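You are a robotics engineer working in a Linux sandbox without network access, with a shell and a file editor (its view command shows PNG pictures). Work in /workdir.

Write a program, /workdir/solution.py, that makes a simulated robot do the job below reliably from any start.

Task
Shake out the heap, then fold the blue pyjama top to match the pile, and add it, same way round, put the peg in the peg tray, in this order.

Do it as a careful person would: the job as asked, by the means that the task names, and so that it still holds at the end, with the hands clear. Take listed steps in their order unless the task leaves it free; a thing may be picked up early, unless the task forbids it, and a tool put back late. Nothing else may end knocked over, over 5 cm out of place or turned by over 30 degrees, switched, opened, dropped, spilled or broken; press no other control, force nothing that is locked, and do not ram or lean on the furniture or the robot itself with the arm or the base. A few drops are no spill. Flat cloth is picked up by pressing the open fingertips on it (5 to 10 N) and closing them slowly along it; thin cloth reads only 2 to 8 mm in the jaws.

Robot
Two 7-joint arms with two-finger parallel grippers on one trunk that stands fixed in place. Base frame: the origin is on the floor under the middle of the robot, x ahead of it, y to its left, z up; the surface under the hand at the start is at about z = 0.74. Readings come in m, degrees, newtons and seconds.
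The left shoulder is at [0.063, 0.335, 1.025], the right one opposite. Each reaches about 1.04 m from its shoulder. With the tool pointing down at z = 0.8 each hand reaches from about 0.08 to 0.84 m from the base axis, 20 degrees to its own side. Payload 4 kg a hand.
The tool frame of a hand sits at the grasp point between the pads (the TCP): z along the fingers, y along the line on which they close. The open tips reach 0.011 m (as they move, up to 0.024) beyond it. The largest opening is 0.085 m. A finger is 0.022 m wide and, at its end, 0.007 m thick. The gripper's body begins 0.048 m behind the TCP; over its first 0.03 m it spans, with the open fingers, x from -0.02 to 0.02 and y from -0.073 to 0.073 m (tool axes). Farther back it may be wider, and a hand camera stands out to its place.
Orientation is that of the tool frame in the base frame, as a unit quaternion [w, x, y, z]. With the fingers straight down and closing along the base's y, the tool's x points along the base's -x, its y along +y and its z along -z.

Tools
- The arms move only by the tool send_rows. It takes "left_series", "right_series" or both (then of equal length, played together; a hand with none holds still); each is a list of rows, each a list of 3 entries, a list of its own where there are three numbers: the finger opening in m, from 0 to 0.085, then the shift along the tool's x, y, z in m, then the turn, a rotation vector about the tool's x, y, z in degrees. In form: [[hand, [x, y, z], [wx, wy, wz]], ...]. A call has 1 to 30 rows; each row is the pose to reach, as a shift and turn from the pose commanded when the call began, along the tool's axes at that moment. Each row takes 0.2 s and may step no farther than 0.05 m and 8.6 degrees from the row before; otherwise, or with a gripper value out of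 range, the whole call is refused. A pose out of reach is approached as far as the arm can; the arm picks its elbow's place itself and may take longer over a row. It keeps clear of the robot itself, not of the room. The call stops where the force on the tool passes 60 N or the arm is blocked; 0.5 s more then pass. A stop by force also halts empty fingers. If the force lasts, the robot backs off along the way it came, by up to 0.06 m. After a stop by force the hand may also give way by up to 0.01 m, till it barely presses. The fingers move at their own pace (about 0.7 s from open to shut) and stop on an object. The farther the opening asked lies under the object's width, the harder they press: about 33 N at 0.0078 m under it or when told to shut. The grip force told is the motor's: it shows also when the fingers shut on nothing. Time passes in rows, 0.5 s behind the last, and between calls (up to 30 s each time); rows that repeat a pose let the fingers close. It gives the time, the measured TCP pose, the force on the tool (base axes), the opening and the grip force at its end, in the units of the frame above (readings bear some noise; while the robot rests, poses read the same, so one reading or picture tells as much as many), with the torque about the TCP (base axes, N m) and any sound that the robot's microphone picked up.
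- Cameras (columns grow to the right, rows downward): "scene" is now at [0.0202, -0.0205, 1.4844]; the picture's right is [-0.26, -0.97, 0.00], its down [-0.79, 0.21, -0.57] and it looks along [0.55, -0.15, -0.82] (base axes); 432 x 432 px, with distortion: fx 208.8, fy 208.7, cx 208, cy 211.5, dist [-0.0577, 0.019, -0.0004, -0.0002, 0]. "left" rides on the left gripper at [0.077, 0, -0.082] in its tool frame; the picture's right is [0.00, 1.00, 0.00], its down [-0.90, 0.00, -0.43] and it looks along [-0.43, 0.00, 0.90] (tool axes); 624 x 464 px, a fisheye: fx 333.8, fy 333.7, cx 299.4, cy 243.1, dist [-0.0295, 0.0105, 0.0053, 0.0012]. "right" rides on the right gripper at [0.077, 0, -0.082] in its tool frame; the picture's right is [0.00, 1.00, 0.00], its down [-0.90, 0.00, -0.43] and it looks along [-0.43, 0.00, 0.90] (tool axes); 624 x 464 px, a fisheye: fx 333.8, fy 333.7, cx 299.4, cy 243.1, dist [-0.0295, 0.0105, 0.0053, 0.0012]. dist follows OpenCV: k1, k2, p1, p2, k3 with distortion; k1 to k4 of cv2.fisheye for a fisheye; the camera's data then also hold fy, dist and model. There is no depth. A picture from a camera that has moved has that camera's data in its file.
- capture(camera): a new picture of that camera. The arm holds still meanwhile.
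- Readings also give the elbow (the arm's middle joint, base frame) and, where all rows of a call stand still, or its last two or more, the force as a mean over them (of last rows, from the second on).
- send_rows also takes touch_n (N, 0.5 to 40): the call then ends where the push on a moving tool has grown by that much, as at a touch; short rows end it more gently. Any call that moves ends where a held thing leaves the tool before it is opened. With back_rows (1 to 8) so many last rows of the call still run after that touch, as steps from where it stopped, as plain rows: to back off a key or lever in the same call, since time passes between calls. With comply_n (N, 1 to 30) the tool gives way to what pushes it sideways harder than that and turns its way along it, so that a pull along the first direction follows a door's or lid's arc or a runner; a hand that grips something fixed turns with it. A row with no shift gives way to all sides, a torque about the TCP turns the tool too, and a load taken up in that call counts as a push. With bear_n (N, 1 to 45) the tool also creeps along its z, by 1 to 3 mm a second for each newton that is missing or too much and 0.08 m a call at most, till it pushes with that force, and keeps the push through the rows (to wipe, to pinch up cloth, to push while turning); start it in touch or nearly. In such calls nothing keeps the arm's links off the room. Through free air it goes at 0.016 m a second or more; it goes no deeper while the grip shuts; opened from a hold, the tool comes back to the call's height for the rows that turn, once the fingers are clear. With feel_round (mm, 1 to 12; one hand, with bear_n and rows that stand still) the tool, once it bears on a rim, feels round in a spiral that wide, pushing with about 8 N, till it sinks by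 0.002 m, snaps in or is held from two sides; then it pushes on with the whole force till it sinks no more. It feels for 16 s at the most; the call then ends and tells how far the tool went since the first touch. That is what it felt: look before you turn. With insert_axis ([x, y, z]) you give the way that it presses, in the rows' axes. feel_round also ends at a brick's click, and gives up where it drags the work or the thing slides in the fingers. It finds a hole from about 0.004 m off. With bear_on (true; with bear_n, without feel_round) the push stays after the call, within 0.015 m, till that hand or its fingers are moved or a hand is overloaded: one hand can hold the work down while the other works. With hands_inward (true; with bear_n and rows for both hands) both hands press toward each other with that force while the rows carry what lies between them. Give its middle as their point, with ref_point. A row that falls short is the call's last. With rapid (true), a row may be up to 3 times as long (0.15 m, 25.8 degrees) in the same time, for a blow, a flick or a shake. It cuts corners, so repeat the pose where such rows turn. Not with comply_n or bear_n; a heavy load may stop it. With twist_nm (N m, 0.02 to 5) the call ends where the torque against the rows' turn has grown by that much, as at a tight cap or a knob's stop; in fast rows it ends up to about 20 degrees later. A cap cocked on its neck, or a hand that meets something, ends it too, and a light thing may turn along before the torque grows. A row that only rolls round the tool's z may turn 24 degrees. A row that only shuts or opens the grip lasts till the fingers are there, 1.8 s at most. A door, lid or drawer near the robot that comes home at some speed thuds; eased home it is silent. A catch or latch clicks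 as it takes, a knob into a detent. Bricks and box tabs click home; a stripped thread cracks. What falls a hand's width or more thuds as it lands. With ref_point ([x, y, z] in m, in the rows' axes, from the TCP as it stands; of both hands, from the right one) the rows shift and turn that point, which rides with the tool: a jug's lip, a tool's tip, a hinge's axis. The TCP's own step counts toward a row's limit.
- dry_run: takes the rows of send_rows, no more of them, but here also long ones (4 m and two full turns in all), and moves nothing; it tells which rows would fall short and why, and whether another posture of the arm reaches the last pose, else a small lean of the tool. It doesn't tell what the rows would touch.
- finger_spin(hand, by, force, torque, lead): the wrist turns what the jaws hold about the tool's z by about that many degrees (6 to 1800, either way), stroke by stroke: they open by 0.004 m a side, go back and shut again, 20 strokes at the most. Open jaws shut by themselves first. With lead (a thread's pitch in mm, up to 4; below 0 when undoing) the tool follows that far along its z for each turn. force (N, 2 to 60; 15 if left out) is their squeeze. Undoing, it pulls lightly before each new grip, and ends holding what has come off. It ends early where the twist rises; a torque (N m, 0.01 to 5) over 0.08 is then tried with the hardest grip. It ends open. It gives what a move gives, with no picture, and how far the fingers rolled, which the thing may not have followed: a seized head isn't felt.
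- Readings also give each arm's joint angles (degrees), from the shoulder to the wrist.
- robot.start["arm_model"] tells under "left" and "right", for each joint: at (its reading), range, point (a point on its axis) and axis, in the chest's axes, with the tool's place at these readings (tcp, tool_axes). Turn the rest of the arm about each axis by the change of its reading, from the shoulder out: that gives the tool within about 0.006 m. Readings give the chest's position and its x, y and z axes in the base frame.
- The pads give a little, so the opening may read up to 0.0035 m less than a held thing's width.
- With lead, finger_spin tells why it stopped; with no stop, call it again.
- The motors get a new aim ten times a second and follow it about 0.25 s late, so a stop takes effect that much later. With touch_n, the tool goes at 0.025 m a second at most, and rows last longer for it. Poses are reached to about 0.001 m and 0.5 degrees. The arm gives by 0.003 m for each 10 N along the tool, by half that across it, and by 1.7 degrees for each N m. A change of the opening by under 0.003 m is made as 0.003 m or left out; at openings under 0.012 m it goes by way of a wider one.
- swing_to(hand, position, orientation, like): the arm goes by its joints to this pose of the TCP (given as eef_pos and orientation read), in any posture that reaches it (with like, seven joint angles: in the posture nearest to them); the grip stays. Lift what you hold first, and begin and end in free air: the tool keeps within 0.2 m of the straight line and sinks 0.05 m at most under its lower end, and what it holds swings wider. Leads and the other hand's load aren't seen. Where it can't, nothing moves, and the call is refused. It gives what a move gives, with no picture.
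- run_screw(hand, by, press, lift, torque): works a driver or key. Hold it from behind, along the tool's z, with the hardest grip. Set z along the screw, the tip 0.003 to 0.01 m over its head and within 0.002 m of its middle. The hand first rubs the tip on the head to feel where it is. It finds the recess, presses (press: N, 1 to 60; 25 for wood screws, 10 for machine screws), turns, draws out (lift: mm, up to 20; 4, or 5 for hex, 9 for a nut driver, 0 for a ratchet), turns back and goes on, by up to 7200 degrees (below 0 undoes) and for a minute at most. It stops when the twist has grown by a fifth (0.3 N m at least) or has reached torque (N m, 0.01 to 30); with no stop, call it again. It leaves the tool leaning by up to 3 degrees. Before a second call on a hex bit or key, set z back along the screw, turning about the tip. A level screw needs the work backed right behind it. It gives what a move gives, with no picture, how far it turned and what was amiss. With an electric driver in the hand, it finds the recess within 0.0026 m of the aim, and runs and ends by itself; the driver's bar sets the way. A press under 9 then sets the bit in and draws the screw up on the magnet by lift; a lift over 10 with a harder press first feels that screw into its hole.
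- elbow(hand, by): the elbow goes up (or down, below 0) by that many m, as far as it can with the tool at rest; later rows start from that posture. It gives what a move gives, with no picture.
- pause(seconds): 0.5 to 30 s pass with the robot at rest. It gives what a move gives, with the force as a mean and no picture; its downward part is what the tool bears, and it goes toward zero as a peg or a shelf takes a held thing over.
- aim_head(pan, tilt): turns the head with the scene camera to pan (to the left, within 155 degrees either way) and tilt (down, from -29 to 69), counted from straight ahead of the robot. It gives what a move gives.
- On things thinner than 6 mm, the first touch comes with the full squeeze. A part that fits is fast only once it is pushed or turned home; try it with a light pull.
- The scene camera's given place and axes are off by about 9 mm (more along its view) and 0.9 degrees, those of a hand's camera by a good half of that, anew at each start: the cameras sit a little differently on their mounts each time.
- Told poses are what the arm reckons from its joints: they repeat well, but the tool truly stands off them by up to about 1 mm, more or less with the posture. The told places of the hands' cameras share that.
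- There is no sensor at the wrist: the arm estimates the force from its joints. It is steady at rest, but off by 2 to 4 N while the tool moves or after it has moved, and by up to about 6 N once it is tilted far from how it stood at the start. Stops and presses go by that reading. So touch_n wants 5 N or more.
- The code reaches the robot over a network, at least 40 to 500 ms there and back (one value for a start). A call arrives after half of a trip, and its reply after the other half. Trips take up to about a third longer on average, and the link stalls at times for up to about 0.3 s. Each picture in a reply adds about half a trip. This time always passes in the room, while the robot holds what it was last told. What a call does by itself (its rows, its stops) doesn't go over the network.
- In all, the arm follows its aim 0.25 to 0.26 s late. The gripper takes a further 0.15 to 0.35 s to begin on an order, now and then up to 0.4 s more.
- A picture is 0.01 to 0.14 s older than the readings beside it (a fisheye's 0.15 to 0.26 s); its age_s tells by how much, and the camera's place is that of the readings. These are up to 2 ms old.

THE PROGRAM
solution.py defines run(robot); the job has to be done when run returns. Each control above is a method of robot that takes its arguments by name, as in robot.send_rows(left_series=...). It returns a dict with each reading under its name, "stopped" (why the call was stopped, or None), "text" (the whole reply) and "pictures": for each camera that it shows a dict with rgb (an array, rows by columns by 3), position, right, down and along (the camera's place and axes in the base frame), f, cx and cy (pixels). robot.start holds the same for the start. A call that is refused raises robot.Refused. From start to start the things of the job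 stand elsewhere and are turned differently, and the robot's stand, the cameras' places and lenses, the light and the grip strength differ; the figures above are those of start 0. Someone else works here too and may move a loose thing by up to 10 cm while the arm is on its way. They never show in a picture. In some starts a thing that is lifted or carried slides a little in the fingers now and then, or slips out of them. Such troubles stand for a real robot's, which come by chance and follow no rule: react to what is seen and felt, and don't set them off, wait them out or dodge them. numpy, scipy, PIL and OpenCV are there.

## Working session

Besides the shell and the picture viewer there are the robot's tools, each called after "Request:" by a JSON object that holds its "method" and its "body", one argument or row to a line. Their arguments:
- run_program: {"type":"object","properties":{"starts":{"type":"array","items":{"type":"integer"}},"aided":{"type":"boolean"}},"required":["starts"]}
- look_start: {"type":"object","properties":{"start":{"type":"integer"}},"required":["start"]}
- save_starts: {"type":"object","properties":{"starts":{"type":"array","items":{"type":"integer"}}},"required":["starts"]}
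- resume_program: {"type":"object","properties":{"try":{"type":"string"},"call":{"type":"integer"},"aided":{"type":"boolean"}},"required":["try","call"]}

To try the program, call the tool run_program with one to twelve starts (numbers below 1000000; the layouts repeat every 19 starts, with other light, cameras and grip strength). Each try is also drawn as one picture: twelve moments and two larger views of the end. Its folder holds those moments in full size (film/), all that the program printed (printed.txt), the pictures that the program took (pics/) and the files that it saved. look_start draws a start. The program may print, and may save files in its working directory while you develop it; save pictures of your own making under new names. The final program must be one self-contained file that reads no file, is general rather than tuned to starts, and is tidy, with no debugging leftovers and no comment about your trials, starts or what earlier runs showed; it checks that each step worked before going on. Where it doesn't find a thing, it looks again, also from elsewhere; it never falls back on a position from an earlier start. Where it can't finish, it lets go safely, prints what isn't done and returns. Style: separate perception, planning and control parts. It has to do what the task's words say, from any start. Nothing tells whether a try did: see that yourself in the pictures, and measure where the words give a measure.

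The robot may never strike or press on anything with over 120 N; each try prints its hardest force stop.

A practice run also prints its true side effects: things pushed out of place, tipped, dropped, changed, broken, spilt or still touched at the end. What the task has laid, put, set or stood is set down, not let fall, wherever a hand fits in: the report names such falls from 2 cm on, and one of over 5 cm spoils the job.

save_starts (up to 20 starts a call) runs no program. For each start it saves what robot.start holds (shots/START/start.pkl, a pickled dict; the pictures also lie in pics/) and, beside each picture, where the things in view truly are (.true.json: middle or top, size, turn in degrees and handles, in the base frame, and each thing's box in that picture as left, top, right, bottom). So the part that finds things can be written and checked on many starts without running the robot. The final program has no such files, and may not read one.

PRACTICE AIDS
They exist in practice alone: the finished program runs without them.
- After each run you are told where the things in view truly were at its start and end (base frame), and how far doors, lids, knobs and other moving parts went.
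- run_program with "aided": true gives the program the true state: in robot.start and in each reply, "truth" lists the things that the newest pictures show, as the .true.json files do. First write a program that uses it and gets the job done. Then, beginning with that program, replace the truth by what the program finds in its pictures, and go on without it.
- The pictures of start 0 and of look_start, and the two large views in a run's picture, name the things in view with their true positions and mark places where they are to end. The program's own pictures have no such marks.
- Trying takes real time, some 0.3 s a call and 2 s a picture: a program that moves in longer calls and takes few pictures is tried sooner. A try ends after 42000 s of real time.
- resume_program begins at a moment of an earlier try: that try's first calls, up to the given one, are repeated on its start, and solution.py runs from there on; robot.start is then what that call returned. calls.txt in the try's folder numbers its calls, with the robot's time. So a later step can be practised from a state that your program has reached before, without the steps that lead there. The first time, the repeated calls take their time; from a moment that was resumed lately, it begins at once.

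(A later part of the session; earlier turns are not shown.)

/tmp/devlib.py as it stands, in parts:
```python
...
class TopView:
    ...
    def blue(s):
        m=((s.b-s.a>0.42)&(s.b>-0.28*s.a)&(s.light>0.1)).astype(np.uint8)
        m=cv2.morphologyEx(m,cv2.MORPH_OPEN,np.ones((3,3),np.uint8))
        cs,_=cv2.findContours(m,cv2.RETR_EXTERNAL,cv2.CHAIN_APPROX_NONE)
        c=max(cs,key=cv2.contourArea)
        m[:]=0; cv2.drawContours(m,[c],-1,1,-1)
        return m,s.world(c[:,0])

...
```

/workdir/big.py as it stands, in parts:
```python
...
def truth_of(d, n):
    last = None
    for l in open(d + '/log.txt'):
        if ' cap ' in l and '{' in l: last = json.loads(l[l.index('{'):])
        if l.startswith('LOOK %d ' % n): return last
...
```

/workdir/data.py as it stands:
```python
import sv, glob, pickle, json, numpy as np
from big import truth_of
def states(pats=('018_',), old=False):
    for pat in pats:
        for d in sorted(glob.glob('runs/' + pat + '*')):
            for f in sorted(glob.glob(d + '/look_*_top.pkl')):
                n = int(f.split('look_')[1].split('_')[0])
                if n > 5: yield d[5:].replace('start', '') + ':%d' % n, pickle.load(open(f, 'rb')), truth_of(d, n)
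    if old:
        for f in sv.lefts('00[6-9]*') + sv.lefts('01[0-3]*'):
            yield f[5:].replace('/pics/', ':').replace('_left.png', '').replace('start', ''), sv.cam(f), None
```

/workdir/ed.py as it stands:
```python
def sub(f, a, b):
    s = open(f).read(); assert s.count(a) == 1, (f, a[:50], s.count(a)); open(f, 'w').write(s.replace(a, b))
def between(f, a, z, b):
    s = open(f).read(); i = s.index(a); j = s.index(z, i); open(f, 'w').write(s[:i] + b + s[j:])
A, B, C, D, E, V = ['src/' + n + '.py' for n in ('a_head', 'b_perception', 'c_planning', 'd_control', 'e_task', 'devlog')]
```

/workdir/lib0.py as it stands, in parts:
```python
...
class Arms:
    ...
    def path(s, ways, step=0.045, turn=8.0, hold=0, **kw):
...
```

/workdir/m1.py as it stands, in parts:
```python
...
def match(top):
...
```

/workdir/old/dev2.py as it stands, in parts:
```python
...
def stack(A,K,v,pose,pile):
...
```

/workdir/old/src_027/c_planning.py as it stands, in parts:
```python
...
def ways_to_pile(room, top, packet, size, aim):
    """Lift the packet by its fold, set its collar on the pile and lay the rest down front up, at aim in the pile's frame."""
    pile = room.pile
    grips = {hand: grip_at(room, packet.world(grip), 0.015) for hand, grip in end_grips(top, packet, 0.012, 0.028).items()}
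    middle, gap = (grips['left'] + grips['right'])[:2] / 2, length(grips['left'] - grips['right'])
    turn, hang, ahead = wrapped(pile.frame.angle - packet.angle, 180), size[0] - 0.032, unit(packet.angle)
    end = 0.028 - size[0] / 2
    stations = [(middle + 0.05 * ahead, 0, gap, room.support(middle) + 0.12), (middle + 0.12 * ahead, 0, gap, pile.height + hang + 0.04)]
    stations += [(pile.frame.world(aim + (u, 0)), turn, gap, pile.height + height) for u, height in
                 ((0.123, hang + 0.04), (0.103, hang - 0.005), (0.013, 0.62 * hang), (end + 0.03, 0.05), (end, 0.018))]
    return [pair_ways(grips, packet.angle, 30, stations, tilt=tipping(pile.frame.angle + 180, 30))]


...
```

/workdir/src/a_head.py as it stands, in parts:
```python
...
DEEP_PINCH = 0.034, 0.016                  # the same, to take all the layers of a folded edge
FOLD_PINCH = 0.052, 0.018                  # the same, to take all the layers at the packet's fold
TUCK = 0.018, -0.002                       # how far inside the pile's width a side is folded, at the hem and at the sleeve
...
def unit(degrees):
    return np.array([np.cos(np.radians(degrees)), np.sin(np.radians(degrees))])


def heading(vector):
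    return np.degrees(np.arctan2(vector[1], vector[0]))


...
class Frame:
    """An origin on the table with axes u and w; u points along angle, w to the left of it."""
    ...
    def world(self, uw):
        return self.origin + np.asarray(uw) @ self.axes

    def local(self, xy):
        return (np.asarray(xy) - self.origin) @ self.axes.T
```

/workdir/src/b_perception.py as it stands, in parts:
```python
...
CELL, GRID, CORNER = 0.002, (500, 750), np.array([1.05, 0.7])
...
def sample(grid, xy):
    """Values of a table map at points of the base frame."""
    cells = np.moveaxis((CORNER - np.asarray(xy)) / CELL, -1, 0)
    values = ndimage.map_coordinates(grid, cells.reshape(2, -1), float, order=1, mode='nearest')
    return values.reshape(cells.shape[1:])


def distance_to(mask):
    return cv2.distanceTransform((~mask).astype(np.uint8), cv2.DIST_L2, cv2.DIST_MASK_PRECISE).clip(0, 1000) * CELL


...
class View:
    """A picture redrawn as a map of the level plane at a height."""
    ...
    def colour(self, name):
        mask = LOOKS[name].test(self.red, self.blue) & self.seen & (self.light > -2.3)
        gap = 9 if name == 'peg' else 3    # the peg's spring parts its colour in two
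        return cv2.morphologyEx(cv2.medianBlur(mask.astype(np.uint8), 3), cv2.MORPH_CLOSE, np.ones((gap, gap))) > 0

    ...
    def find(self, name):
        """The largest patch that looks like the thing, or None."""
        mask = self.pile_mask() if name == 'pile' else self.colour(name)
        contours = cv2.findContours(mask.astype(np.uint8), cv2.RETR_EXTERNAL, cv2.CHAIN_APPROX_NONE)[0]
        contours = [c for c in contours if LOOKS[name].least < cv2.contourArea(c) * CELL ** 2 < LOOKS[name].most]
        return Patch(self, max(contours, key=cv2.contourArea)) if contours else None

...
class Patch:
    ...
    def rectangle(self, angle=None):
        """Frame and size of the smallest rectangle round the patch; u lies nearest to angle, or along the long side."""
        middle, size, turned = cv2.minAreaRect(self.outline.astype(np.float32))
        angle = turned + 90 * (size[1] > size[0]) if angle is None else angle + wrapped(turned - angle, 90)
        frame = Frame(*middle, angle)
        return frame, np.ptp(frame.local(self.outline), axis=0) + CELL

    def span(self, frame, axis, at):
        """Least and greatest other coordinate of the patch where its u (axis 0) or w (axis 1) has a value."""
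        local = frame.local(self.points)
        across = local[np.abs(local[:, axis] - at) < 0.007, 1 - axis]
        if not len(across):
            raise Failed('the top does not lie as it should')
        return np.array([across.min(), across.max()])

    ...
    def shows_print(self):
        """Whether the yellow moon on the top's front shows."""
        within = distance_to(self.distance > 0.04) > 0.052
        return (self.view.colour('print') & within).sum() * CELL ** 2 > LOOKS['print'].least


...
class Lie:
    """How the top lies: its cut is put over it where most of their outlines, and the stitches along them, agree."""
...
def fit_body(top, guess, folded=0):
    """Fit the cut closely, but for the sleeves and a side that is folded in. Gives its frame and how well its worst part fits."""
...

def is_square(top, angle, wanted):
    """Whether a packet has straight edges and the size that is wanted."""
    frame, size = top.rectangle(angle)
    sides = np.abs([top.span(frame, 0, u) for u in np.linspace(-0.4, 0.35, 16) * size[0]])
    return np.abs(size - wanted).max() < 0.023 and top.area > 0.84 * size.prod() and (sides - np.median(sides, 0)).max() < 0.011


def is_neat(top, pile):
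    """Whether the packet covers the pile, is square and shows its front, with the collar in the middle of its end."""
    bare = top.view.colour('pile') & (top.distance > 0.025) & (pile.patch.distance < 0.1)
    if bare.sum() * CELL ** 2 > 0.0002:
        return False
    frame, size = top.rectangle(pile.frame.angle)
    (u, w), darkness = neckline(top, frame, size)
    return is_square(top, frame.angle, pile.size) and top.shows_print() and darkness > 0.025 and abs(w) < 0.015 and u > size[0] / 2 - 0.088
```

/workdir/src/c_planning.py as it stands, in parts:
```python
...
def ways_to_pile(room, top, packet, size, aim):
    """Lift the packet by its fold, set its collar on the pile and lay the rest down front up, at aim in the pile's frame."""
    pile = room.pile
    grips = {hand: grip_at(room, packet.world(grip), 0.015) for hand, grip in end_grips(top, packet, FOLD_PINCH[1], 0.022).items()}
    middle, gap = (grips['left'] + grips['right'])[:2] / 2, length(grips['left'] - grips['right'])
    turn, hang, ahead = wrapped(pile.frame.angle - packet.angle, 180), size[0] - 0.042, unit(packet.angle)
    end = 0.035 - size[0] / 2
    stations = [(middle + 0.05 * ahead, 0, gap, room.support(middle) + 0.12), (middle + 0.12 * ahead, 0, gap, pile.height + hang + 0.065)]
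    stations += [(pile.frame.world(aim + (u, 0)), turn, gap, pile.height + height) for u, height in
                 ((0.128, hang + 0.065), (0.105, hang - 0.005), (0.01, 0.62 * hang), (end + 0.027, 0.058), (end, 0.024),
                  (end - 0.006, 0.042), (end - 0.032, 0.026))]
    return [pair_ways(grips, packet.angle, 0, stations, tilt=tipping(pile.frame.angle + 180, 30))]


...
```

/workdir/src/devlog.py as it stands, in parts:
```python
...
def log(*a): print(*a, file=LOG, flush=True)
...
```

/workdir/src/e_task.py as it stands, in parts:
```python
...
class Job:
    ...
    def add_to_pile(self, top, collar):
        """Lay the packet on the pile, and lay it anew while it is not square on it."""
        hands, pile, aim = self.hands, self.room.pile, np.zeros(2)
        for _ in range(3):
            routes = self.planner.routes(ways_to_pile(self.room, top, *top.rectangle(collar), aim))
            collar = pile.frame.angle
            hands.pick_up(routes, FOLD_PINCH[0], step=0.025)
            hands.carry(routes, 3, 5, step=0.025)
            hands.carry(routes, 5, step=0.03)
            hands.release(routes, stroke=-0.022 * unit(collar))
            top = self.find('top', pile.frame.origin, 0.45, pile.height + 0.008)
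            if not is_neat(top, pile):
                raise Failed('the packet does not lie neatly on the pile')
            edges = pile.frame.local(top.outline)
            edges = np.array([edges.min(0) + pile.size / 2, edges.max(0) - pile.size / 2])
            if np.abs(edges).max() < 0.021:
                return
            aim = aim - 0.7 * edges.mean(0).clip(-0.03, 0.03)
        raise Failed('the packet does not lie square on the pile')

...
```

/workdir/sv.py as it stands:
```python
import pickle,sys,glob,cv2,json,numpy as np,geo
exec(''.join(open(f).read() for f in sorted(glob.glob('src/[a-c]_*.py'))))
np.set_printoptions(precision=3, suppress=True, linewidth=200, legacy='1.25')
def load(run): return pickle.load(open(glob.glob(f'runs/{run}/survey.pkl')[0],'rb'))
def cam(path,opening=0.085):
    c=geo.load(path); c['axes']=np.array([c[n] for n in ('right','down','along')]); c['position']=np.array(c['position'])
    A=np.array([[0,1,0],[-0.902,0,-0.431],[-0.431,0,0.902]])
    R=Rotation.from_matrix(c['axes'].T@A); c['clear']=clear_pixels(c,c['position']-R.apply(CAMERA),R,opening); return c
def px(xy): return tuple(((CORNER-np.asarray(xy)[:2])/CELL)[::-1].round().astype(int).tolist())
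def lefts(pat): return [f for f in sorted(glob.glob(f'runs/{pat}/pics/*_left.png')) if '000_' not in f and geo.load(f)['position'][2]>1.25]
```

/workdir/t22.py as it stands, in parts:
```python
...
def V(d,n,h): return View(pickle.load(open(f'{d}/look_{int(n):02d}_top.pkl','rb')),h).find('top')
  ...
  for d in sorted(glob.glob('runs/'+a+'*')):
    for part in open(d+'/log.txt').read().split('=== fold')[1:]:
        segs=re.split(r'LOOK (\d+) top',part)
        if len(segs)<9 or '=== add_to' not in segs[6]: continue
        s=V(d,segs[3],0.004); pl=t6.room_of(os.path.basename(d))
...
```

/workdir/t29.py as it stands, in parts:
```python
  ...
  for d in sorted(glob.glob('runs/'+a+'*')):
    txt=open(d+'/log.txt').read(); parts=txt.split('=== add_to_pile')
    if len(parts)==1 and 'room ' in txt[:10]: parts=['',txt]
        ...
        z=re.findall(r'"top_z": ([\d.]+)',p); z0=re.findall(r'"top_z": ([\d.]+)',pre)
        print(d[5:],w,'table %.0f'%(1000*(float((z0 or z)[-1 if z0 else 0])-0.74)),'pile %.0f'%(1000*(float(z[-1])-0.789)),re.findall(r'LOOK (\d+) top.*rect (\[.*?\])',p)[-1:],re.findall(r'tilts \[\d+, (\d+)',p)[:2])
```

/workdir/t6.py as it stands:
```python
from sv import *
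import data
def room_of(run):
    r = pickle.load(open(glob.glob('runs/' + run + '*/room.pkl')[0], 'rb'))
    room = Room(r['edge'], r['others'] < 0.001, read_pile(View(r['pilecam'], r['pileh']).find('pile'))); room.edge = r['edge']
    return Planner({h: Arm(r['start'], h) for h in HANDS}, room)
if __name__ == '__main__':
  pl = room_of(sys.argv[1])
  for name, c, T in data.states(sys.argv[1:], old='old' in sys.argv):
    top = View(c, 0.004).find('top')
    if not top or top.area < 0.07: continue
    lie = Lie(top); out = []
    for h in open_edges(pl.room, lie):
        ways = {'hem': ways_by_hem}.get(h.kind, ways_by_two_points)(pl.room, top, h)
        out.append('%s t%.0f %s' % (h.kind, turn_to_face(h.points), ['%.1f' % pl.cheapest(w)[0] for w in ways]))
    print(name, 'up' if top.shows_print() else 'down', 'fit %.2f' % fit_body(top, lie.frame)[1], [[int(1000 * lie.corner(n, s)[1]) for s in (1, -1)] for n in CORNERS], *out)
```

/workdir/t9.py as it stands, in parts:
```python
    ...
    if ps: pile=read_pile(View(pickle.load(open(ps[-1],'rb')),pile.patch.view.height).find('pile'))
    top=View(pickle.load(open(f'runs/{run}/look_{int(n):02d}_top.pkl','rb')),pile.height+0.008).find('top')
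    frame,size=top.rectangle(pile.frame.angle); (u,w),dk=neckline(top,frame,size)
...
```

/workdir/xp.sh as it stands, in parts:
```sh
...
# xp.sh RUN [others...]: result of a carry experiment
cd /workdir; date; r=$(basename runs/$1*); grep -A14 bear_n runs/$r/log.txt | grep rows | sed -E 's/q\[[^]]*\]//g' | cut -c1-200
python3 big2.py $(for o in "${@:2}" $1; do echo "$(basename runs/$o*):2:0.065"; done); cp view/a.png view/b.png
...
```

View /workdir/view/a.png

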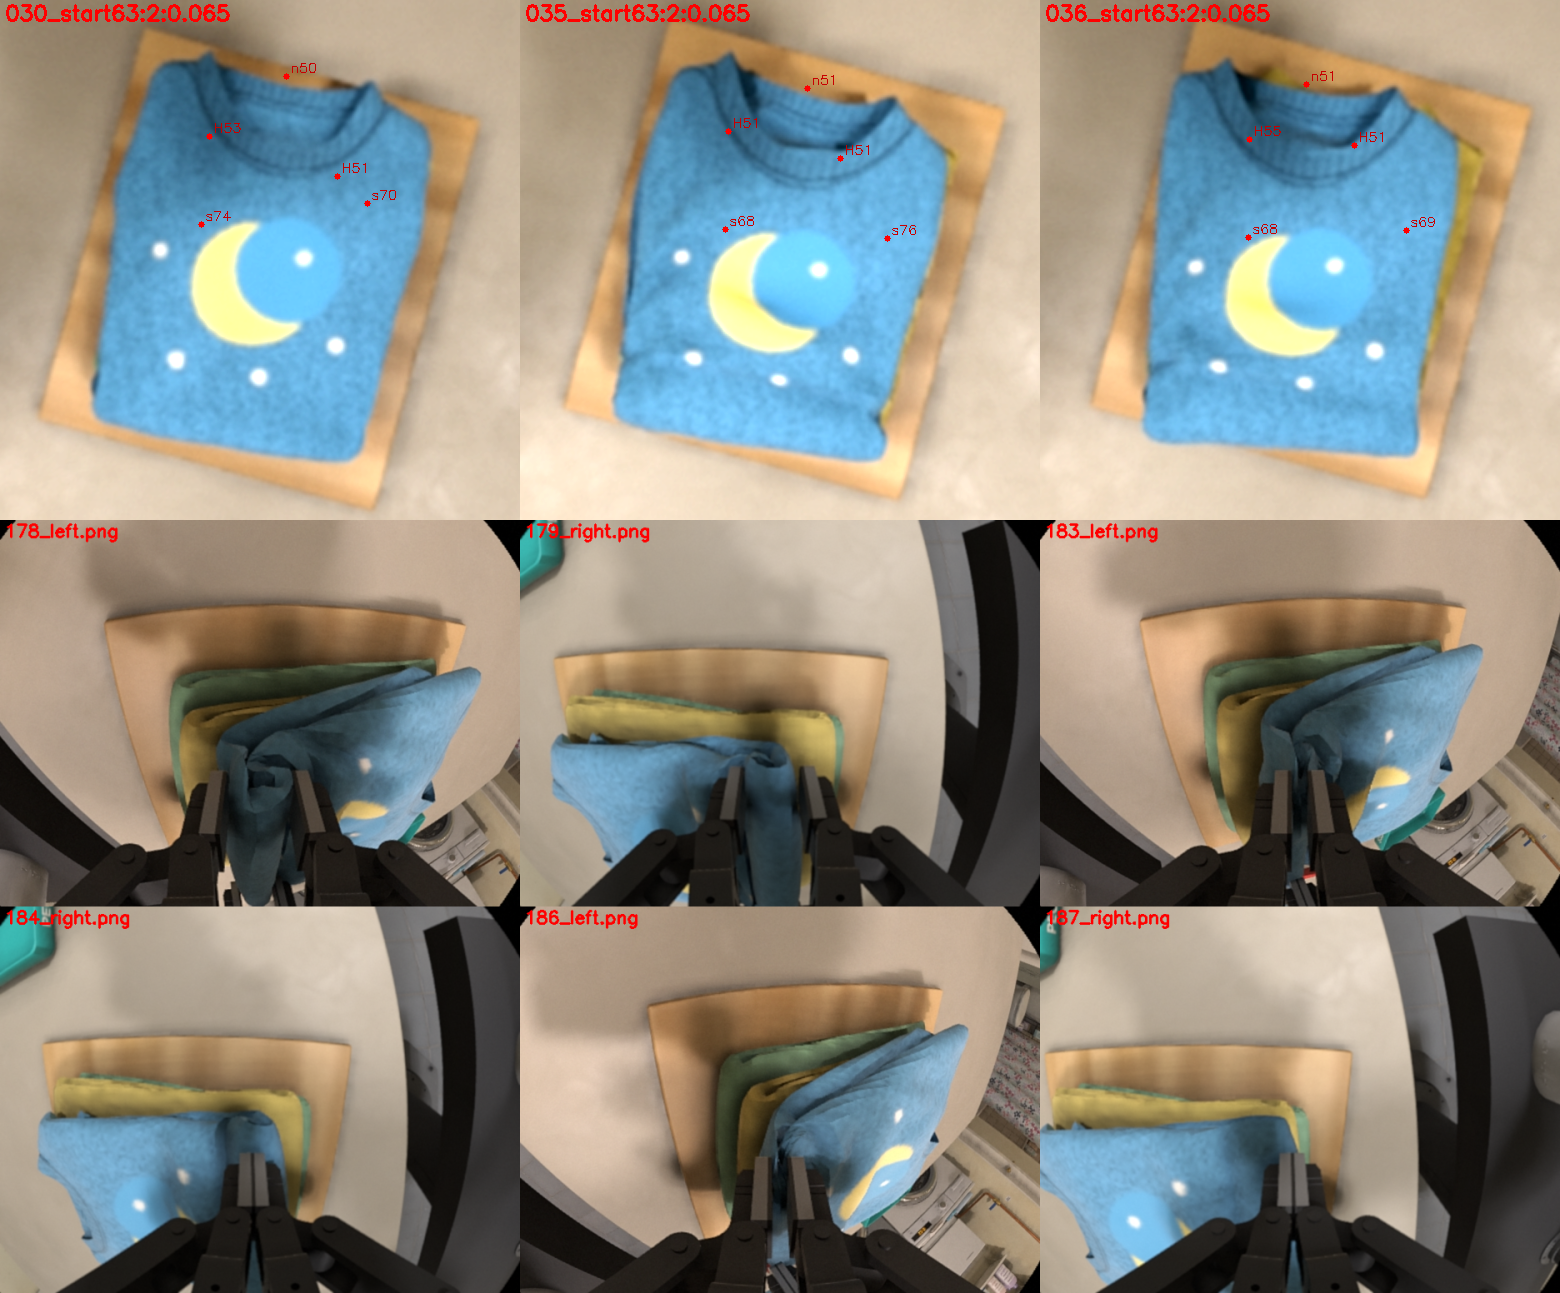

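```bash
cd /workdir && python3 - <<'E'
from ed import *
sub(C, """(end + 0.027, 0.058), (end, 0.024),
                  (end - 0.006, 0.042), (end - 0.032, 0.026))]
""", """(end + 0.028, 0.056), (end, 0.023))]
""")
sub(C, "size[0] - 0.042, unit", "size[0] - 0.038, unit")
sub(C, "end = 0.035 - size[0] / 2", "end = 0.028 - size[0] / 2")
sub(A, "FOLD_PINCH = 0.052, 0.018", "FOLD_PINCH = 0.049, 0.014")
sub(E, "stroke=-0.022 * unit(collar)", "stroke=-0.02 * unit(collar)")
E
cat > t30.py <<'E'
"""pleat measure on packets on the pile"""
from sv import *
import t6,re,os
items=[(os.path.basename(d),'2') for d in sorted(glob.glob('runs/03[0-2,5-6]*63'))]
for d in sorted(glob.glob('runs/02[78]*')+glob.glob('runs/033*')+glob.glob('runs/03[7-9]*')+glob.glob('runs/04*')):
    on=False
    for l in open(d+'/log.txt'):
        if l.startswith('==='): on='add_to_pile' in l
        m=re.match(r'LOOK (\d+) top',l)
        if on and m: items.append((os.path.basename(d),m.group(1)))
def crease(top, frame, size):
    view=top.view
    plain=(np.abs(view.blue-np.median(view.blue[top.mask]))<0.12)
    slope=np.tensordot(unit(frame.angle), np.gradient(cv2.GaussianBlur(view.light,(0,0),0.8)),1)
    ok=(top.distance<-0.012)&(distance_to(~view.colour('top'))>0.007)
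    places=np.array(list(product(np.arange(-size[0]/2,0,0.002),(-0.03,0,0.03),(-0.2,-0.1,0,0.1,0.2))))
    w=np.linspace(-0.045,0.045,31)
    lines=np.stack([places[:,:1]+places[:,2:]*w,places[:,1:2]+w],-1)
    return np.abs(sample(slope*ok,frame.world(lines)).clip(-0.08,0.08).mean(1)).max()
out=[]
for run,n in items:
    top=View(pickle.load(open(f'runs/{run}/look_{int(n):02d}_top.pkl','rb')),0.057).find('top')
    frame,size=top.rectangle(0); c=crease(top,frame,size); o=px(top.middle)
    im=cv2.resize(top.view.rgb[o[1]-72:o[1]+72,o[0]-66:o[0]+66,::-1],None,fx=1.6,fy=1.6,interpolation=cv2.INTER_CUBIC)
    cv2.putText(im,'%s:%s %.3f'%(run[1:].replace('_start',' '),n,c),(3,14),0,0.5,(0,0,255),1); out.append((c,im))
ims=[i for c,i in sorted(out,key=lambda x:-x[0])][:48]
while len(ims)%8: ims.append(ims[0]*0)
cv2.imwrite('view/a.png',np.vstack([np.hstack(ims[i:i+8]) for i in range(0,len(ims),8)]))
E
python3 t30.py
```

```text
(no output)
```

View /workdir/view/a.png

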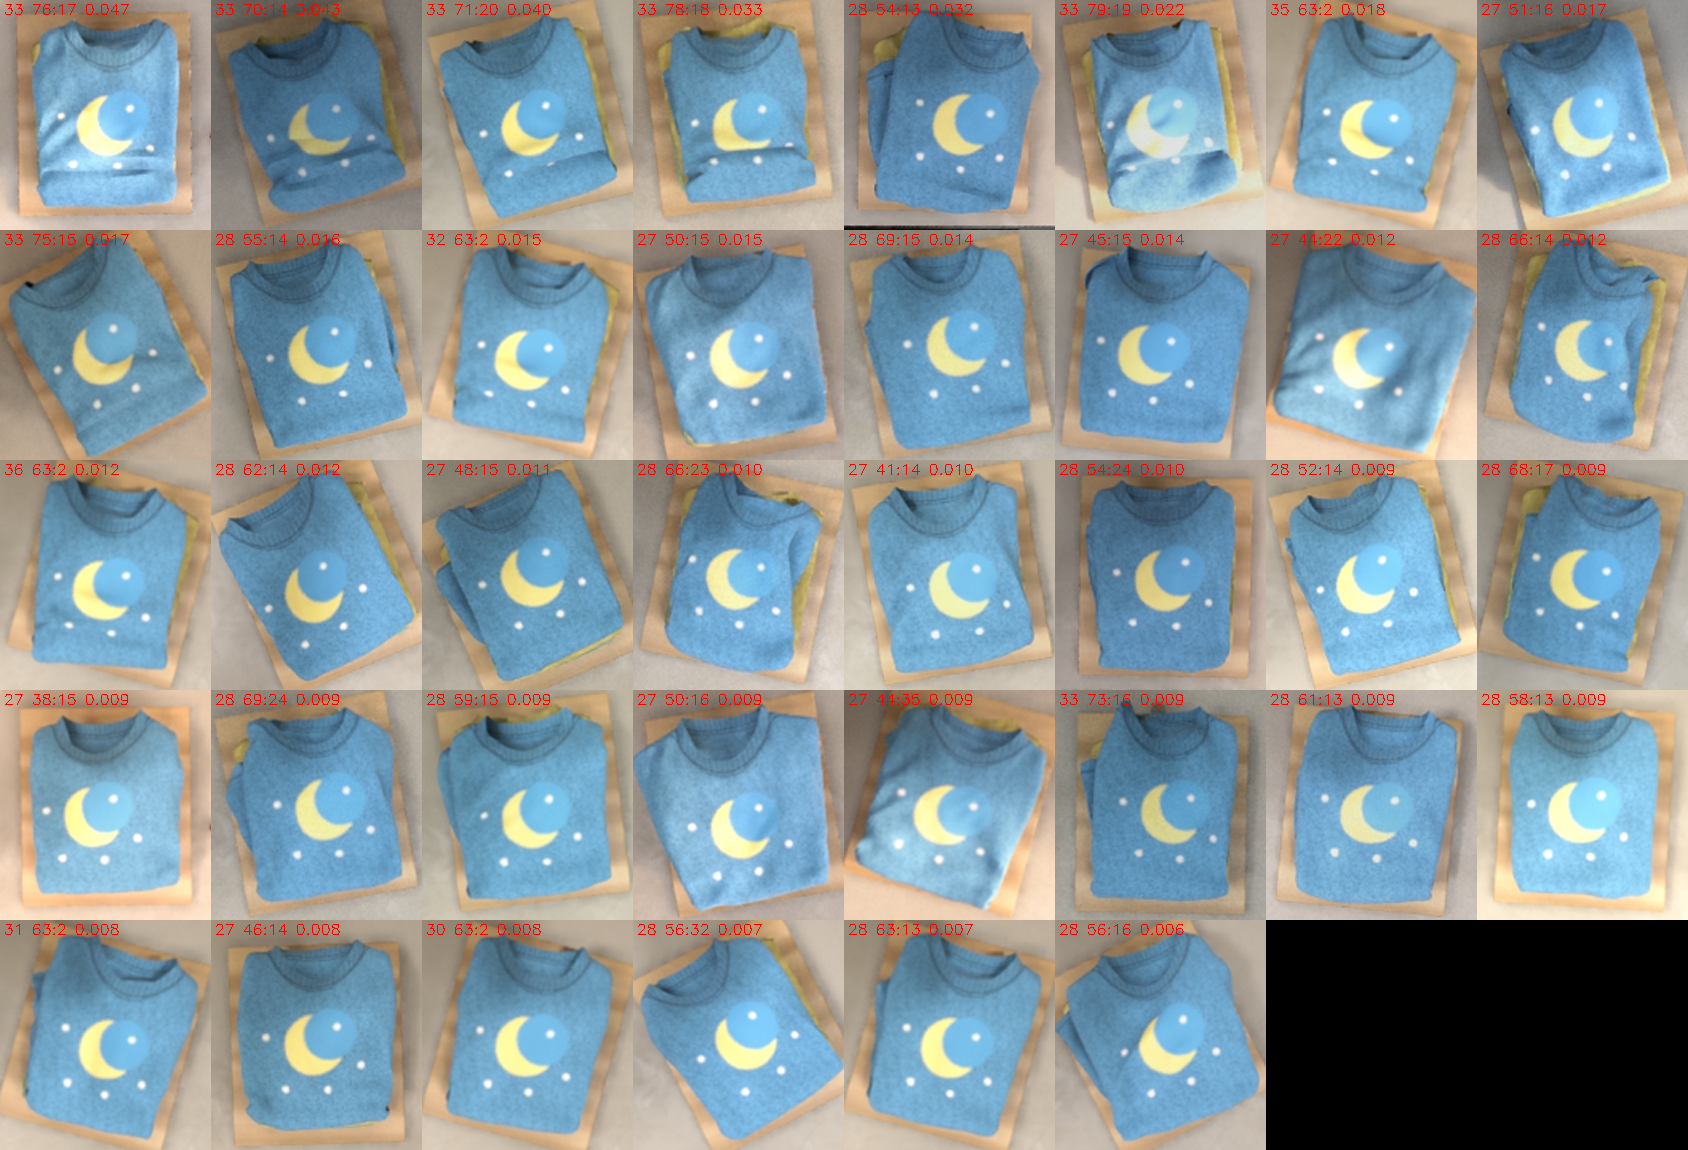

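```bash
cd /workdir && python3 - <<'E'
from ed import *
sub(B, "def is_square(", '''def has_pleat(top, frame, size):
    """Whether a step in brightness runs across the lower half of a packet."""
    slope = np.tensordot(unit(frame.angle), np.gradient(cv2.GaussianBlur(top.view.light, (0, 0), 0.8)), 1)
    plain = (top.distance < -0.012) & (distance_to(~top.view.colour('top')) > 0.007)
    u, w, slant = np.array(list(product(np.arange(-size[0] / 2, 0, CELL), (-0.03, 0, 0.03), np.linspace(-0.2, 0.2, 5)))).T[..., None]
    across = np.linspace(-0.045, 0.045, 31)
    lines = frame.world(np.stack([u + slant * across, w + across], -1))
    return np.abs(sample(slope * plain, lines).clip(-0.08, 0.08).mean(1)).max() > 0.025


def is_square(''')
between(B, "def is_neat(top, pile):", "    bare = ", '''def is_neat(top, pile):
    """Whether the packet covers the pile, is smooth and square and shows its front, with the collar in the middle of its end."""
''')
sub(B, """    return is_square(top, frame.angle, pile.size) and top.shows_print() and darkness > 0.025 and abs(w) < 0.015 and u > size[0] / 2 - 0.088
""", """    collar_shows = darkness > 0.025 and abs(w) < 0.015 and u > size[0] / 2 - 0.088
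    return collar_shows and top.shows_print() and is_square(top, frame.angle, pile.size) and not has_pleat(top, frame, size)
""")
E
cat > t31.py <<'E'
"""edges of the strip and of the packet on the pile, measured from the collar's middle"""
from sv import *
import re,os,t6
from big import truth_of
from t22 import V
A=[];P=[]
for a in sys.argv[1:]:
  for d in sorted(glob.glob('runs/'+a+'*')):
    txt=open(d+'/log.txt').read(); parts=txt.split('=== fold')
    for pre,part in zip(parts,parts[1:]):
        segs=re.split(r'LOOK (\d+) top',part)
        if len(segs)<5 or '===' in segs[0]+segs[2]: continue
        n0=re.findall(r'LOOK (\d+) top',pre)[-1]; flat=V(d,n0,0.004); body=fit_body(flat,Lie(flat).frame)[0]
        s=V(d,segs[3],0.01); nk=body.local(truth_of(d,int(segs[3]))['neck'][:2]); nk0=body.local(truth_of(d,int(n0))['neck'][:2])
        e=np.array([s.span(body,0,u) for u in (0.04,0.15,0.25,0.33,0.39)])-(nk[1]-nk0[1]); e=np.abs(e.T*1000).round().astype(int)
        uw=body.local(flat.points); sl=[(uw[uw[:,0]>0.26,1]*k).max() for k in (-1,1)]
        tl=re.findall(r'tilts \[\d+, (\d+)',segs[0]+segs[2])
        line=f'{d[5:]}:{segs[3]} left {e[0]} right {e[1]} sleeves {np.round(sl,3)} neck moved {1000*(nk[1]-nk0[1]):.0f} tilts {",".join(tl)}'; A.append(e)
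        if len(segs)>8 and '=== add_to' in segs[6]:
            p=V(d,segs[7],0.057); fr,size=p.rectangle(0); low=fr.world((-size[0]/2+0.03,p.span(fr,0,-size[0]/2+0.03).mean())); k=np.array(truth_of(d,int(segs[7]))['neck'][:2])
            f=Frame(*k,heading(low-k)); e=np.abs(np.array([p.span(f,0,u) for u in (0.19,0.13,0.08,0.05,0.025)]).T*1000).round().astype(int); P.append(e); line+=f' PILE left {e[0]} right {e[1]}'
        print(line)
  print(np.mean(A,0),np.mean(P,0)); A=[];P=[]
E
python3 t31.py 028 033
```

```text
028_start52:11 left [75 71 67 68 64] right [87 91 87 86 86] sleeves [0.191 0.189] neck moved -5 tilts 11,0,0,11 PILE left [81 83 92 91 89] right [81 84 88 89 86]
028_start54:10 left [72 76 74 75 72] right [75 86 88 91 90] sleeves [0.195 0.21 ] neck moved 1 tilts 12,0,0,12 PILE left [ 96 115 121  94  91] right [84 82 79 82 72]
028_start54:21 left [77 75 72 74 77] right [81 84 84 84 81] sleeves [0.198 0.202] neck moved 4 tilts 11,0,0,11 PILE left [82 89 95 95 88] right [80 81 85 88 86]
028_start55:11 left [75 78 80 80 75] right [85 88 85 82 75] sleeves [0.224 0.224] neck moved -7 tilts 12,0,11,23 PILE left [88 89 94 88 83] right [87 96 96 89 86]
028_start56:13 left [87 87 83 78 75] right [ 79  88  96 105  98] sleeves [0.231 0.226] neck moved -6 tilts 0,0,0,11 PILE left [ 92 111 130 117 106] right [93 92 92 94 82]
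028_start56:29 left [64 66 64 68 69] right [ 84  96 100  98  87] sleeves [0.18 0.19] neck moved -2 tilts 12,0,0,11 PILE left [86 82 85 86 79] right [86 90 97 98 94]
028_start58:10 left [82 80 77 74 65] right [78 85 91 92 93] sleeves [0.203 0.199] neck moved 5 tilts 12,0,0,11 PILE left [85 84 88 88 83] right [85 88 92 95 93]
028_start59:12 left [67 75 81 87 79] right [87 91 92 91 96] sleeves [0.247 0.19 ] neck moved -4 tilts 0,0,0,24 PILE left [ 89 102 113 115 107] right [88 87 93 95 91]
028_start61:10 left [81 81 84 86 85] right [75 83 85 85 83] sleeves [0.244 0.207] neck moved 1 tilts 11,0,12,11 PILE left [89 98 99 96 93] right [85 88 90 90 88]
028_start62:11 left [78 78 73 71 69] right [79 83 86 88 88] sleeves [0.239 0.243] neck moved 4 tilts 0,0,12,23 PILE left [84 84 85 84 83] right [84 89 92 93 92]
028_start63:10 left [76 80 81 85 85] right [80 88 85 85 82] sleeves [0.203 0.194] neck moved 2 tilts 0,0,0,23 PILE left [ 84  93 105  88  85] right [84 87 93 94 92]
028_start66:11 left [76 73 73 73 70] right [80 85 83 82 81] sleeves [0.186 0.199] neck moved 1 tilts 0,0,0,11 PILE left [85 90 96 93 90] right [76 62 54 54 49]
028_start66:20 left [75 78 77 77 79] right [82 81 84 84 84] sleeves [0.187 0.189] neck moved 4 tilts 11,0,0,11 PILE left [80 87 93 91 87] right [79 66 67 71 73]
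028_start68:14 left [82 73 63 61 60] right [80 89 89 86 84] sleeves [0.185 0.191] neck moved 3 tilts 0,0,0,23 PILE left [79 82 85 87 70] right [82 77 81 82 77]
028_start69:12 left [75 71 72 72 72] right [ 89  95 100 106  94] sleeves [0.199 0.183] neck moved -3 tilts 11,0,0,12 PILE left [85 94 96 83 78] right [ 86  93 102 102  99]
028_start69:21 left [63 74 79 80 73] right [78 88 96 93 73] sleeves [0.208 0.226] neck moved 6 tilts 0,0,0,23 PILE left [ 90 100 109  99  74] right [ 91  91  99 103  94]
[[75.312 76.    75.    75.562 73.062]
 [81.188 87.562 89.438 89.875 85.938]] [[85.938 92.688 99.125 93.438 86.625]
 [84.438 84.562 87.5   88.688 84.625]]
033_start70:11 left [60 68 75 78 74] right [69 81 86 91 93] sleeves [0.188 0.194] neck moved 4 tilts 12,0,0,23 PILE left [83 82 88 84 82] right [84 81 91 98 94]
033_start71:17 left [67 71 70 74 76] right [87 89 90 90 82] sleeves [0.207 0.189] neck moved -3 tilts 11,0,0,11 PILE left [80 85 91 94 91] right [81 80 85 85 82]
033_start72:16 left [71 79 84 85 84] right [73 79 78 84 77] sleeves [0.191 0.197] neck moved 2 tilts 23,0,11,0
033_start73:13 left [75 80 78 76 66] right [78 86 91 86 82] sleeves [0.197 0.182] neck moved -1 tilts 11,11,0,0 PILE left [85 87 95 72 64] right [83 91 96 98 94]
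033_start74:12 left [76 80 76 77 68] right [74 81 80 82 77] sleeves [0.176 0.195] neck moved 2 tilts 12,0,12,11
033_start75:12 left [74 78 77 77 73] right [86 89 90 87 87] sleeves [0.199 0.182] neck moved -1 tilts 12,12,0,11 PILE left [83 85 88 89 84] right [83 87 93 88 86]
033_start76:14 left [83 87 85 86 84] right [80 82 83 84 84] sleeves [0.203 0.205] neck moved 2 tilts 0,11,0,24 PILE left [83 89 97 98 90] right [85 80 82 80 77]
033_start78:15 left [69 74 72 71 68] right [80 82 81 82 78] sleeves [0.194 0.194] neck moved -1 tilts 12,0,11,11 PILE left [81 81 88 92 85] right [80 72 80 80 76]
033_start79:16 left [54 60 66 73 69] right [72 80 78 77 75] sleeves [0.179 0.208] neck moved 0 tilts 11,11,0,23 PILE left [79 76 77 75 73] right [79 75 77 77 76]
033_start83:11 left [45 54 65 70 71] right [73 78 81 80 67] sleeves [0.219 0.206] neck moved -9 tilts 0,0,0,12
033_start85:10 left [59 71 76 80 83] right [80 87 85 88 84] sleeves [0.205 0.197] neck moved 1 tilts 11,0,0,23
[[66.636 72.909 74.909 77.    74.182]
 [77.455 83.091 83.909 84.636 80.545]] [[82.    83.571 89.143 86.286 81.286]
 [82.143 80.857 86.286 86.571 83.571]]
```

```bash
cd /workdir && cat > t32.py <<'E'
"""bias of the frames used for the side folds, and of the creases"""
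from sv import *
import re,os,t6
from big import truth_of
from t22 import V
for a in sys.argv[1:]:
  A=[]
  for d in sorted(glob.glob('runs/'+a+'*')):
    txt=open(d+'/log.txt').read(); parts=txt.split('=== fold')
    for pre,part in zip(parts,parts[1:]):
        segs=re.split(r'LOOK (\d+) top',part)
        if len(segs)<5 or '===' in segs[0]+segs[2]: continue
        n0=re.findall(r'LOOK (\d+) top',pre)[-1]; flat=V(d,n0,0.004); body=fit_body(flat,Lie(flat).frame)[0]
        half=V(d,segs[1],0.004); b2=fit_body(half,body,1)[0]; s=V(d,segs[3],0.004)
        row=[body.local(truth_of(d,int(n))['neck'][:2])[1] for n in (n0,segs[1],segs[3])]+[body.local(b2.world((u,0)))[1] for u in (0.03,0.33)]
        row+=list(flat.span(body,0,0.15))+[half.span(body,0,0.15)[0]]
        # crease against the middle of pinch and release, per route
        for seg,after,k in ((segs[0],half,1),(segs[2],s,0)):
            R=[body.local(np.array(json.loads(m))[:,:2]) for m in re.findall(r'route \w+ (\[\[.*?\]\])',seg)[:2]]; R.sort(key=lambda r:r[0,0])
            row+=[abs(after.span(body,0,r[0,0]+0.01)[k])-abs(r[0,1]+r[-1,1])/2 for r in R]
        row+=[s.span(body,0,0.33)[1]-half.span(body,0,0.33)[1]]
        A.append(row); r=(np.array(row)*1000).round().astype(int)
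        print(f'{d[5:]}:{n0} neck',r[:3],'refit',r[3:5],'flat',r[5:8],'crease-mid R',r[8:10],'L',r[10:12],'R moved',r[12])
  print((np.mean(A,0)*1000).round(1)); print((np.std(A,0)*1000).round(1))
E
python3 t32.py 028 033
```

```text
028_start52:9 neck [ 3  7 -2] refit [8 8] flat [-154  158 -150] crease-mid R [ 4 -7] L [ -1 -17] R moved -10
028_start54:8 neck [0 7 1] refit [11 12] flat [-159  157 -151] crease-mid R [-2  2] L [ -1 -10] R moved -6
028_start54:19 neck [1 8 5] refit [13  9] flat [-155  157 -147] crease-mid R [ 3 -8] L [ -1 -18] R moved -4
028_start55:9 neck [ -6  -3 -13] refit [12  4] flat [-160  159 -150] crease-mid R [ -3 -12] L [ 4 -4] R moved -12
028_start56:11 neck [10 10  4] refit [5 8] flat [-158  155 -154] crease-mid R [-6  2] L [ 10 -11] R moved -1
028_start56:27 neck [ 1  2 -1] refit [20 20] flat [-150  156 -138] crease-mid R [0 2] L [-3 -9] R moved -2
028_start58:8 neck [1 6 6] refit [7 7] flat [-160  158 -152] crease-mid R [ 2 -3] L [ -5 -25] R moved -2
028_start59:10 neck [-1 -1 -5] refit [10 11] flat [-154  152 -149] crease-mid R [ 0 -6] L [ -7 -13] R moved -5
028_start61:8 neck [2 6 3] refit [7 6] flat [-160  160 -152] crease-mid R [ 0 -8] L [ -2 -17] R moved -4
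028_start62:9 neck [1 8 5] refit [5 7] flat [-159  156 -154] crease-mid R [ 3 -8] L [ -8 -30] R moved -5
028_start63:8 neck [-7 -1 -5] refit [16  8] flat [-155  158 -147] crease-mid R [ 3 -8] L [ 1 -7] R moved -2
028_start66:9 neck [-3  4 -2] refit [14  8] flat [-155  154 -148] crease-mid R [ -1 -10] L [  1 -19] R moved -6
028_start66:18 neck [-3  1  0] refit [10  4] flat [-152  149 -153] crease-mid R [ 3 -8] L [ -7 -19] R moved -1
028_start68:12 neck [-5  1 -2] refit [5 7] flat [-159  158 -156] crease-mid R [ 1 -7] L [ -4 -33] R moved -3
028_start69:10 neck [ 2  6 -1] refit [ 9 13] flat [-154  156 -148] crease-mid R [ 1 10] L [ -2 -11] R moved -6
028_start69:19 neck [-20 -14 -14] refit [10 10] flat [-154  160 -149] crease-mid R [10  8] L [-25 -12] R moved -6
[  -1.4    3.    -1.3   10.1    8.8 -156.2  156.4 -149.9    1.1   -3.7   -3.   -16.    -4.6]
[6.2 5.7 5.8 4.  3.7 3.  2.8 4.1 3.5 6.5 7.1 7.8 2.9]
033_start70:9 neck [-5  1 -1] refit [10 17] flat [-155  157 -146] crease-mid R [-5  1] L [-19  -9] R moved -2
033_start71:15 neck [ 2  6 -1] refit [8 5] flat [-162  162 -156] crease-mid R [ 6 -9] L [ -7 -17] R moved -6
033_start72:14 neck [3 8 4] refit [16 13] flat [-155  157 -144] crease-mid R [-5 -8] L [ 0 -3] R moved -5
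033_start73:11 neck [-13  -8 -14] refit [ 8 13] flat [-157  155 -151] crease-mid R [ 3 -7] L [ -1 -12] R moved -8
033_start74:10 neck [-1  2  1] refit [11  5] flat [-160  159 -152] crease-mid R [  3 -12] L [  0 -20] R moved -5
033_start75:10 neck [-1  4 -2] refit [8 5] flat [-161  160 -155] crease-mid R [11 -7] L [  4 -15] R moved -8
033_start76:12 neck [1 9 3] refit [5 7] flat [-162  161 -154] crease-mid R [ 4 -9] L [ -2 -10] R moved -5
033_start78:13 neck [ 0  9 -1] refit [5 9] flat [-157  159 -152] crease-mid R [ -2 -10] L [ -9 -20] R moved -9
033_start79:14 neck [-2  2 -2] refit [10  4] flat [-158  158 -152] crease-mid R [  3 -13] L [-11 -16] R moved -4
033_start83:9 neck [14 13  5] refit [7 8] flat [-157  161 -151] crease-mid R [  1 -12] L [-10  -1] R moved -4
033_start85:8 neck [1 7 1] refit [10  7] flat [-162  159 -155] crease-mid R [ 5 -8] L [-18 -12] R moved -12
[  -0.1    4.8   -0.4    8.8    8.4 -158.6  159.  -151.6    2.1   -8.6   -6.5  -12.3   -6.1]
[6.2 5.3 4.9 3.1 3.9 2.5 1.9 3.5 4.5 3.6 7.2 5.9 2.7]
```

```bash
cd /workdir && ls && wc -l src/*.py && cat build.sh && cat src/a_head.py
```

```text
__pycache__
big.py
big2.py
build.sh
cams.py
data.py
ed.py
ev.sh
ev2.sh
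ex.py
flat.py
geo.py
kin.py
lg.sh
lib0.py
looks.py
m1.py
m1.txt
m2.txt
mkexp.py
mock.py
mock2.py
old
pics
runs
sheet.py
shots
solution.py
src
start0
sv.py
t1.py
t10.py
t11.py
t12.py
t13.py
t14.py
t15.py
t16.py
t17.py
t18.py
t19.py
t2.py
t20.py
t21.py
t22.py
t23.py
t24.py
t25.py
t26.py
t27.py
t28.py
t29.py
t3.py
t30.py
t31.py
t32.py
t4.py
t5.py
t6.py
t7.py
t8.py
t9.py
view
xp.sh
zoom.py
    87 src/a_head.py
   332 src/b_perception.py
   421 src/c_planning.py
   198 src/d_control.py
   102 src/devlog.py
     5 src/devtail.py
   241 src/e_task.py
    30 src/exp1.py
    31 src/exp2.py
     8 src/exp3.py
    25 src/exp4.py
    19 src/exp5.py
    15 src/exproom.py
    11 src/run_survey.py
  1525 total
#!/bin/bash
# build.sh [final | dev [runfile]]
cd /workdir
if [ "$1" = final ]; then cat src/[a-f]_*.py > solution.py
else cat src/[a-f]_*.py src/devlog.py $2 src/devtail.py > solution.py; fi
python3 -m py_compile solution.py && wc -l solution.py
"""Shake out the blue pyjama top, fold it, add it to the pile, then put the peg in its tray.

The top is lifted, shaken and dragged out on the table until its hem shows. Held by the hem it is
laid flat on its front, collar toward the robot. Both sides are folded in and the hem is folded up
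to the collar. Carrying the packet by its fold turns it over, so it reaches the pile front up.

Lengths are in m, angles in degrees; a height is counted from the table top.
"""
from collections import namedtuple
from contextlib import suppress
from itertools import product

import cv2
import numpy as np
from scipy import ndimage, optimize
from scipy.spatial import cKDTree
from scipy.spatial.transform import Rotation

HANDS = ('left', 'right')
SIDE = {'left': 1, 'right': -1}
TABLE_Z = 0.74
UP = np.array([0.0, 0.0, 1.0])
OPEN = 0.085
TIP = 0.024                                # the nearly shut fingertips reach this far beyond the TCP
EDGE_PINCH = 0.028, 0.009                  # jaw opening, and distance inside the cloth's edge, to take just that edge
DEEP_PINCH = 0.034, 0.016                  # the same, to take all the layers of a folded edge
FOLD_PINCH = 0.049, 0.014                  # the same, to take all the layers at the packet's fold
TUCK = 0.018, -0.002                       # how far inside the pile's width a side is folded, at the hem and at the sleeve
CAMERA = np.array([0.077, 0.0, -0.082])    # a hand camera's place in the tool frame

# The cut of half a pyjama top lying flat: u runs from the hem to the collar, w across.
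CORNERS = {'hem': (0.0, 0.155), 'cuff': (0.325, 0.24), 'shoulder': (0.395, 0.138)}
CUT = {'hem': [(0.0, 0.0), CORNERS['hem']],
       'side': [CORNERS['hem'], (0.1, 0.159), (0.26, 0.161)],
       'armpit': [(0.265, 0.161), (0.25, 0.19)],
       'cuff': [(0.25, 0.19), CORNERS['cuff']],
       'sleeve': [CORNERS['cuff'], CORNERS['shoulder']],
       'shoulder': [CORNERS['shoulder'], (0.443, 0.055)],
       'collar': [(0.443, 0.055), (0.432, 0.028), (0.43, 0.0)]}


class Failed(Exception):
    """A step did not work; the text says what went wrong."""


def unit(degrees):
    return np.array([np.cos(np.radians(degrees)), np.sin(np.radians(degrees))])


def heading(vector):
    return np.degrees(np.arctan2(vector[1], vector[0]))


def wrapped(degrees, period=360):
    return (degrees + period / 2) % period - period / 2


def length(vectors):
    return np.linalg.norm(vectors, axis=-1)


def above(xy, height):
    return np.r_[xy, TABLE_Z + height]


def spaced(line, step):
    """Points at even steps along a polyline."""
    line = np.asarray(line, float)
    way = np.r_[0, np.cumsum(length(np.diff(line, axis=0)))]
    stops = np.linspace(0, way[-1], int(way[-1] / step) + 1)
    return np.stack([np.interp(stops, way, column) for column in line.T], 1)


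class Frame:
    """An origin on the table with axes u and w; u points along angle, w to the left of it."""

    def __init__(self, x, y, angle):
        self.origin, self.angle = np.array([x, y]), angle
        self.axes = np.array([unit(angle), unit(angle + 90)])

    def world(self, uw):
        return self.origin + np.asarray(uw) @ self.axes

    def local(self, xy):
        return (np.asarray(xy) - self.origin) @ self.axes.T
```

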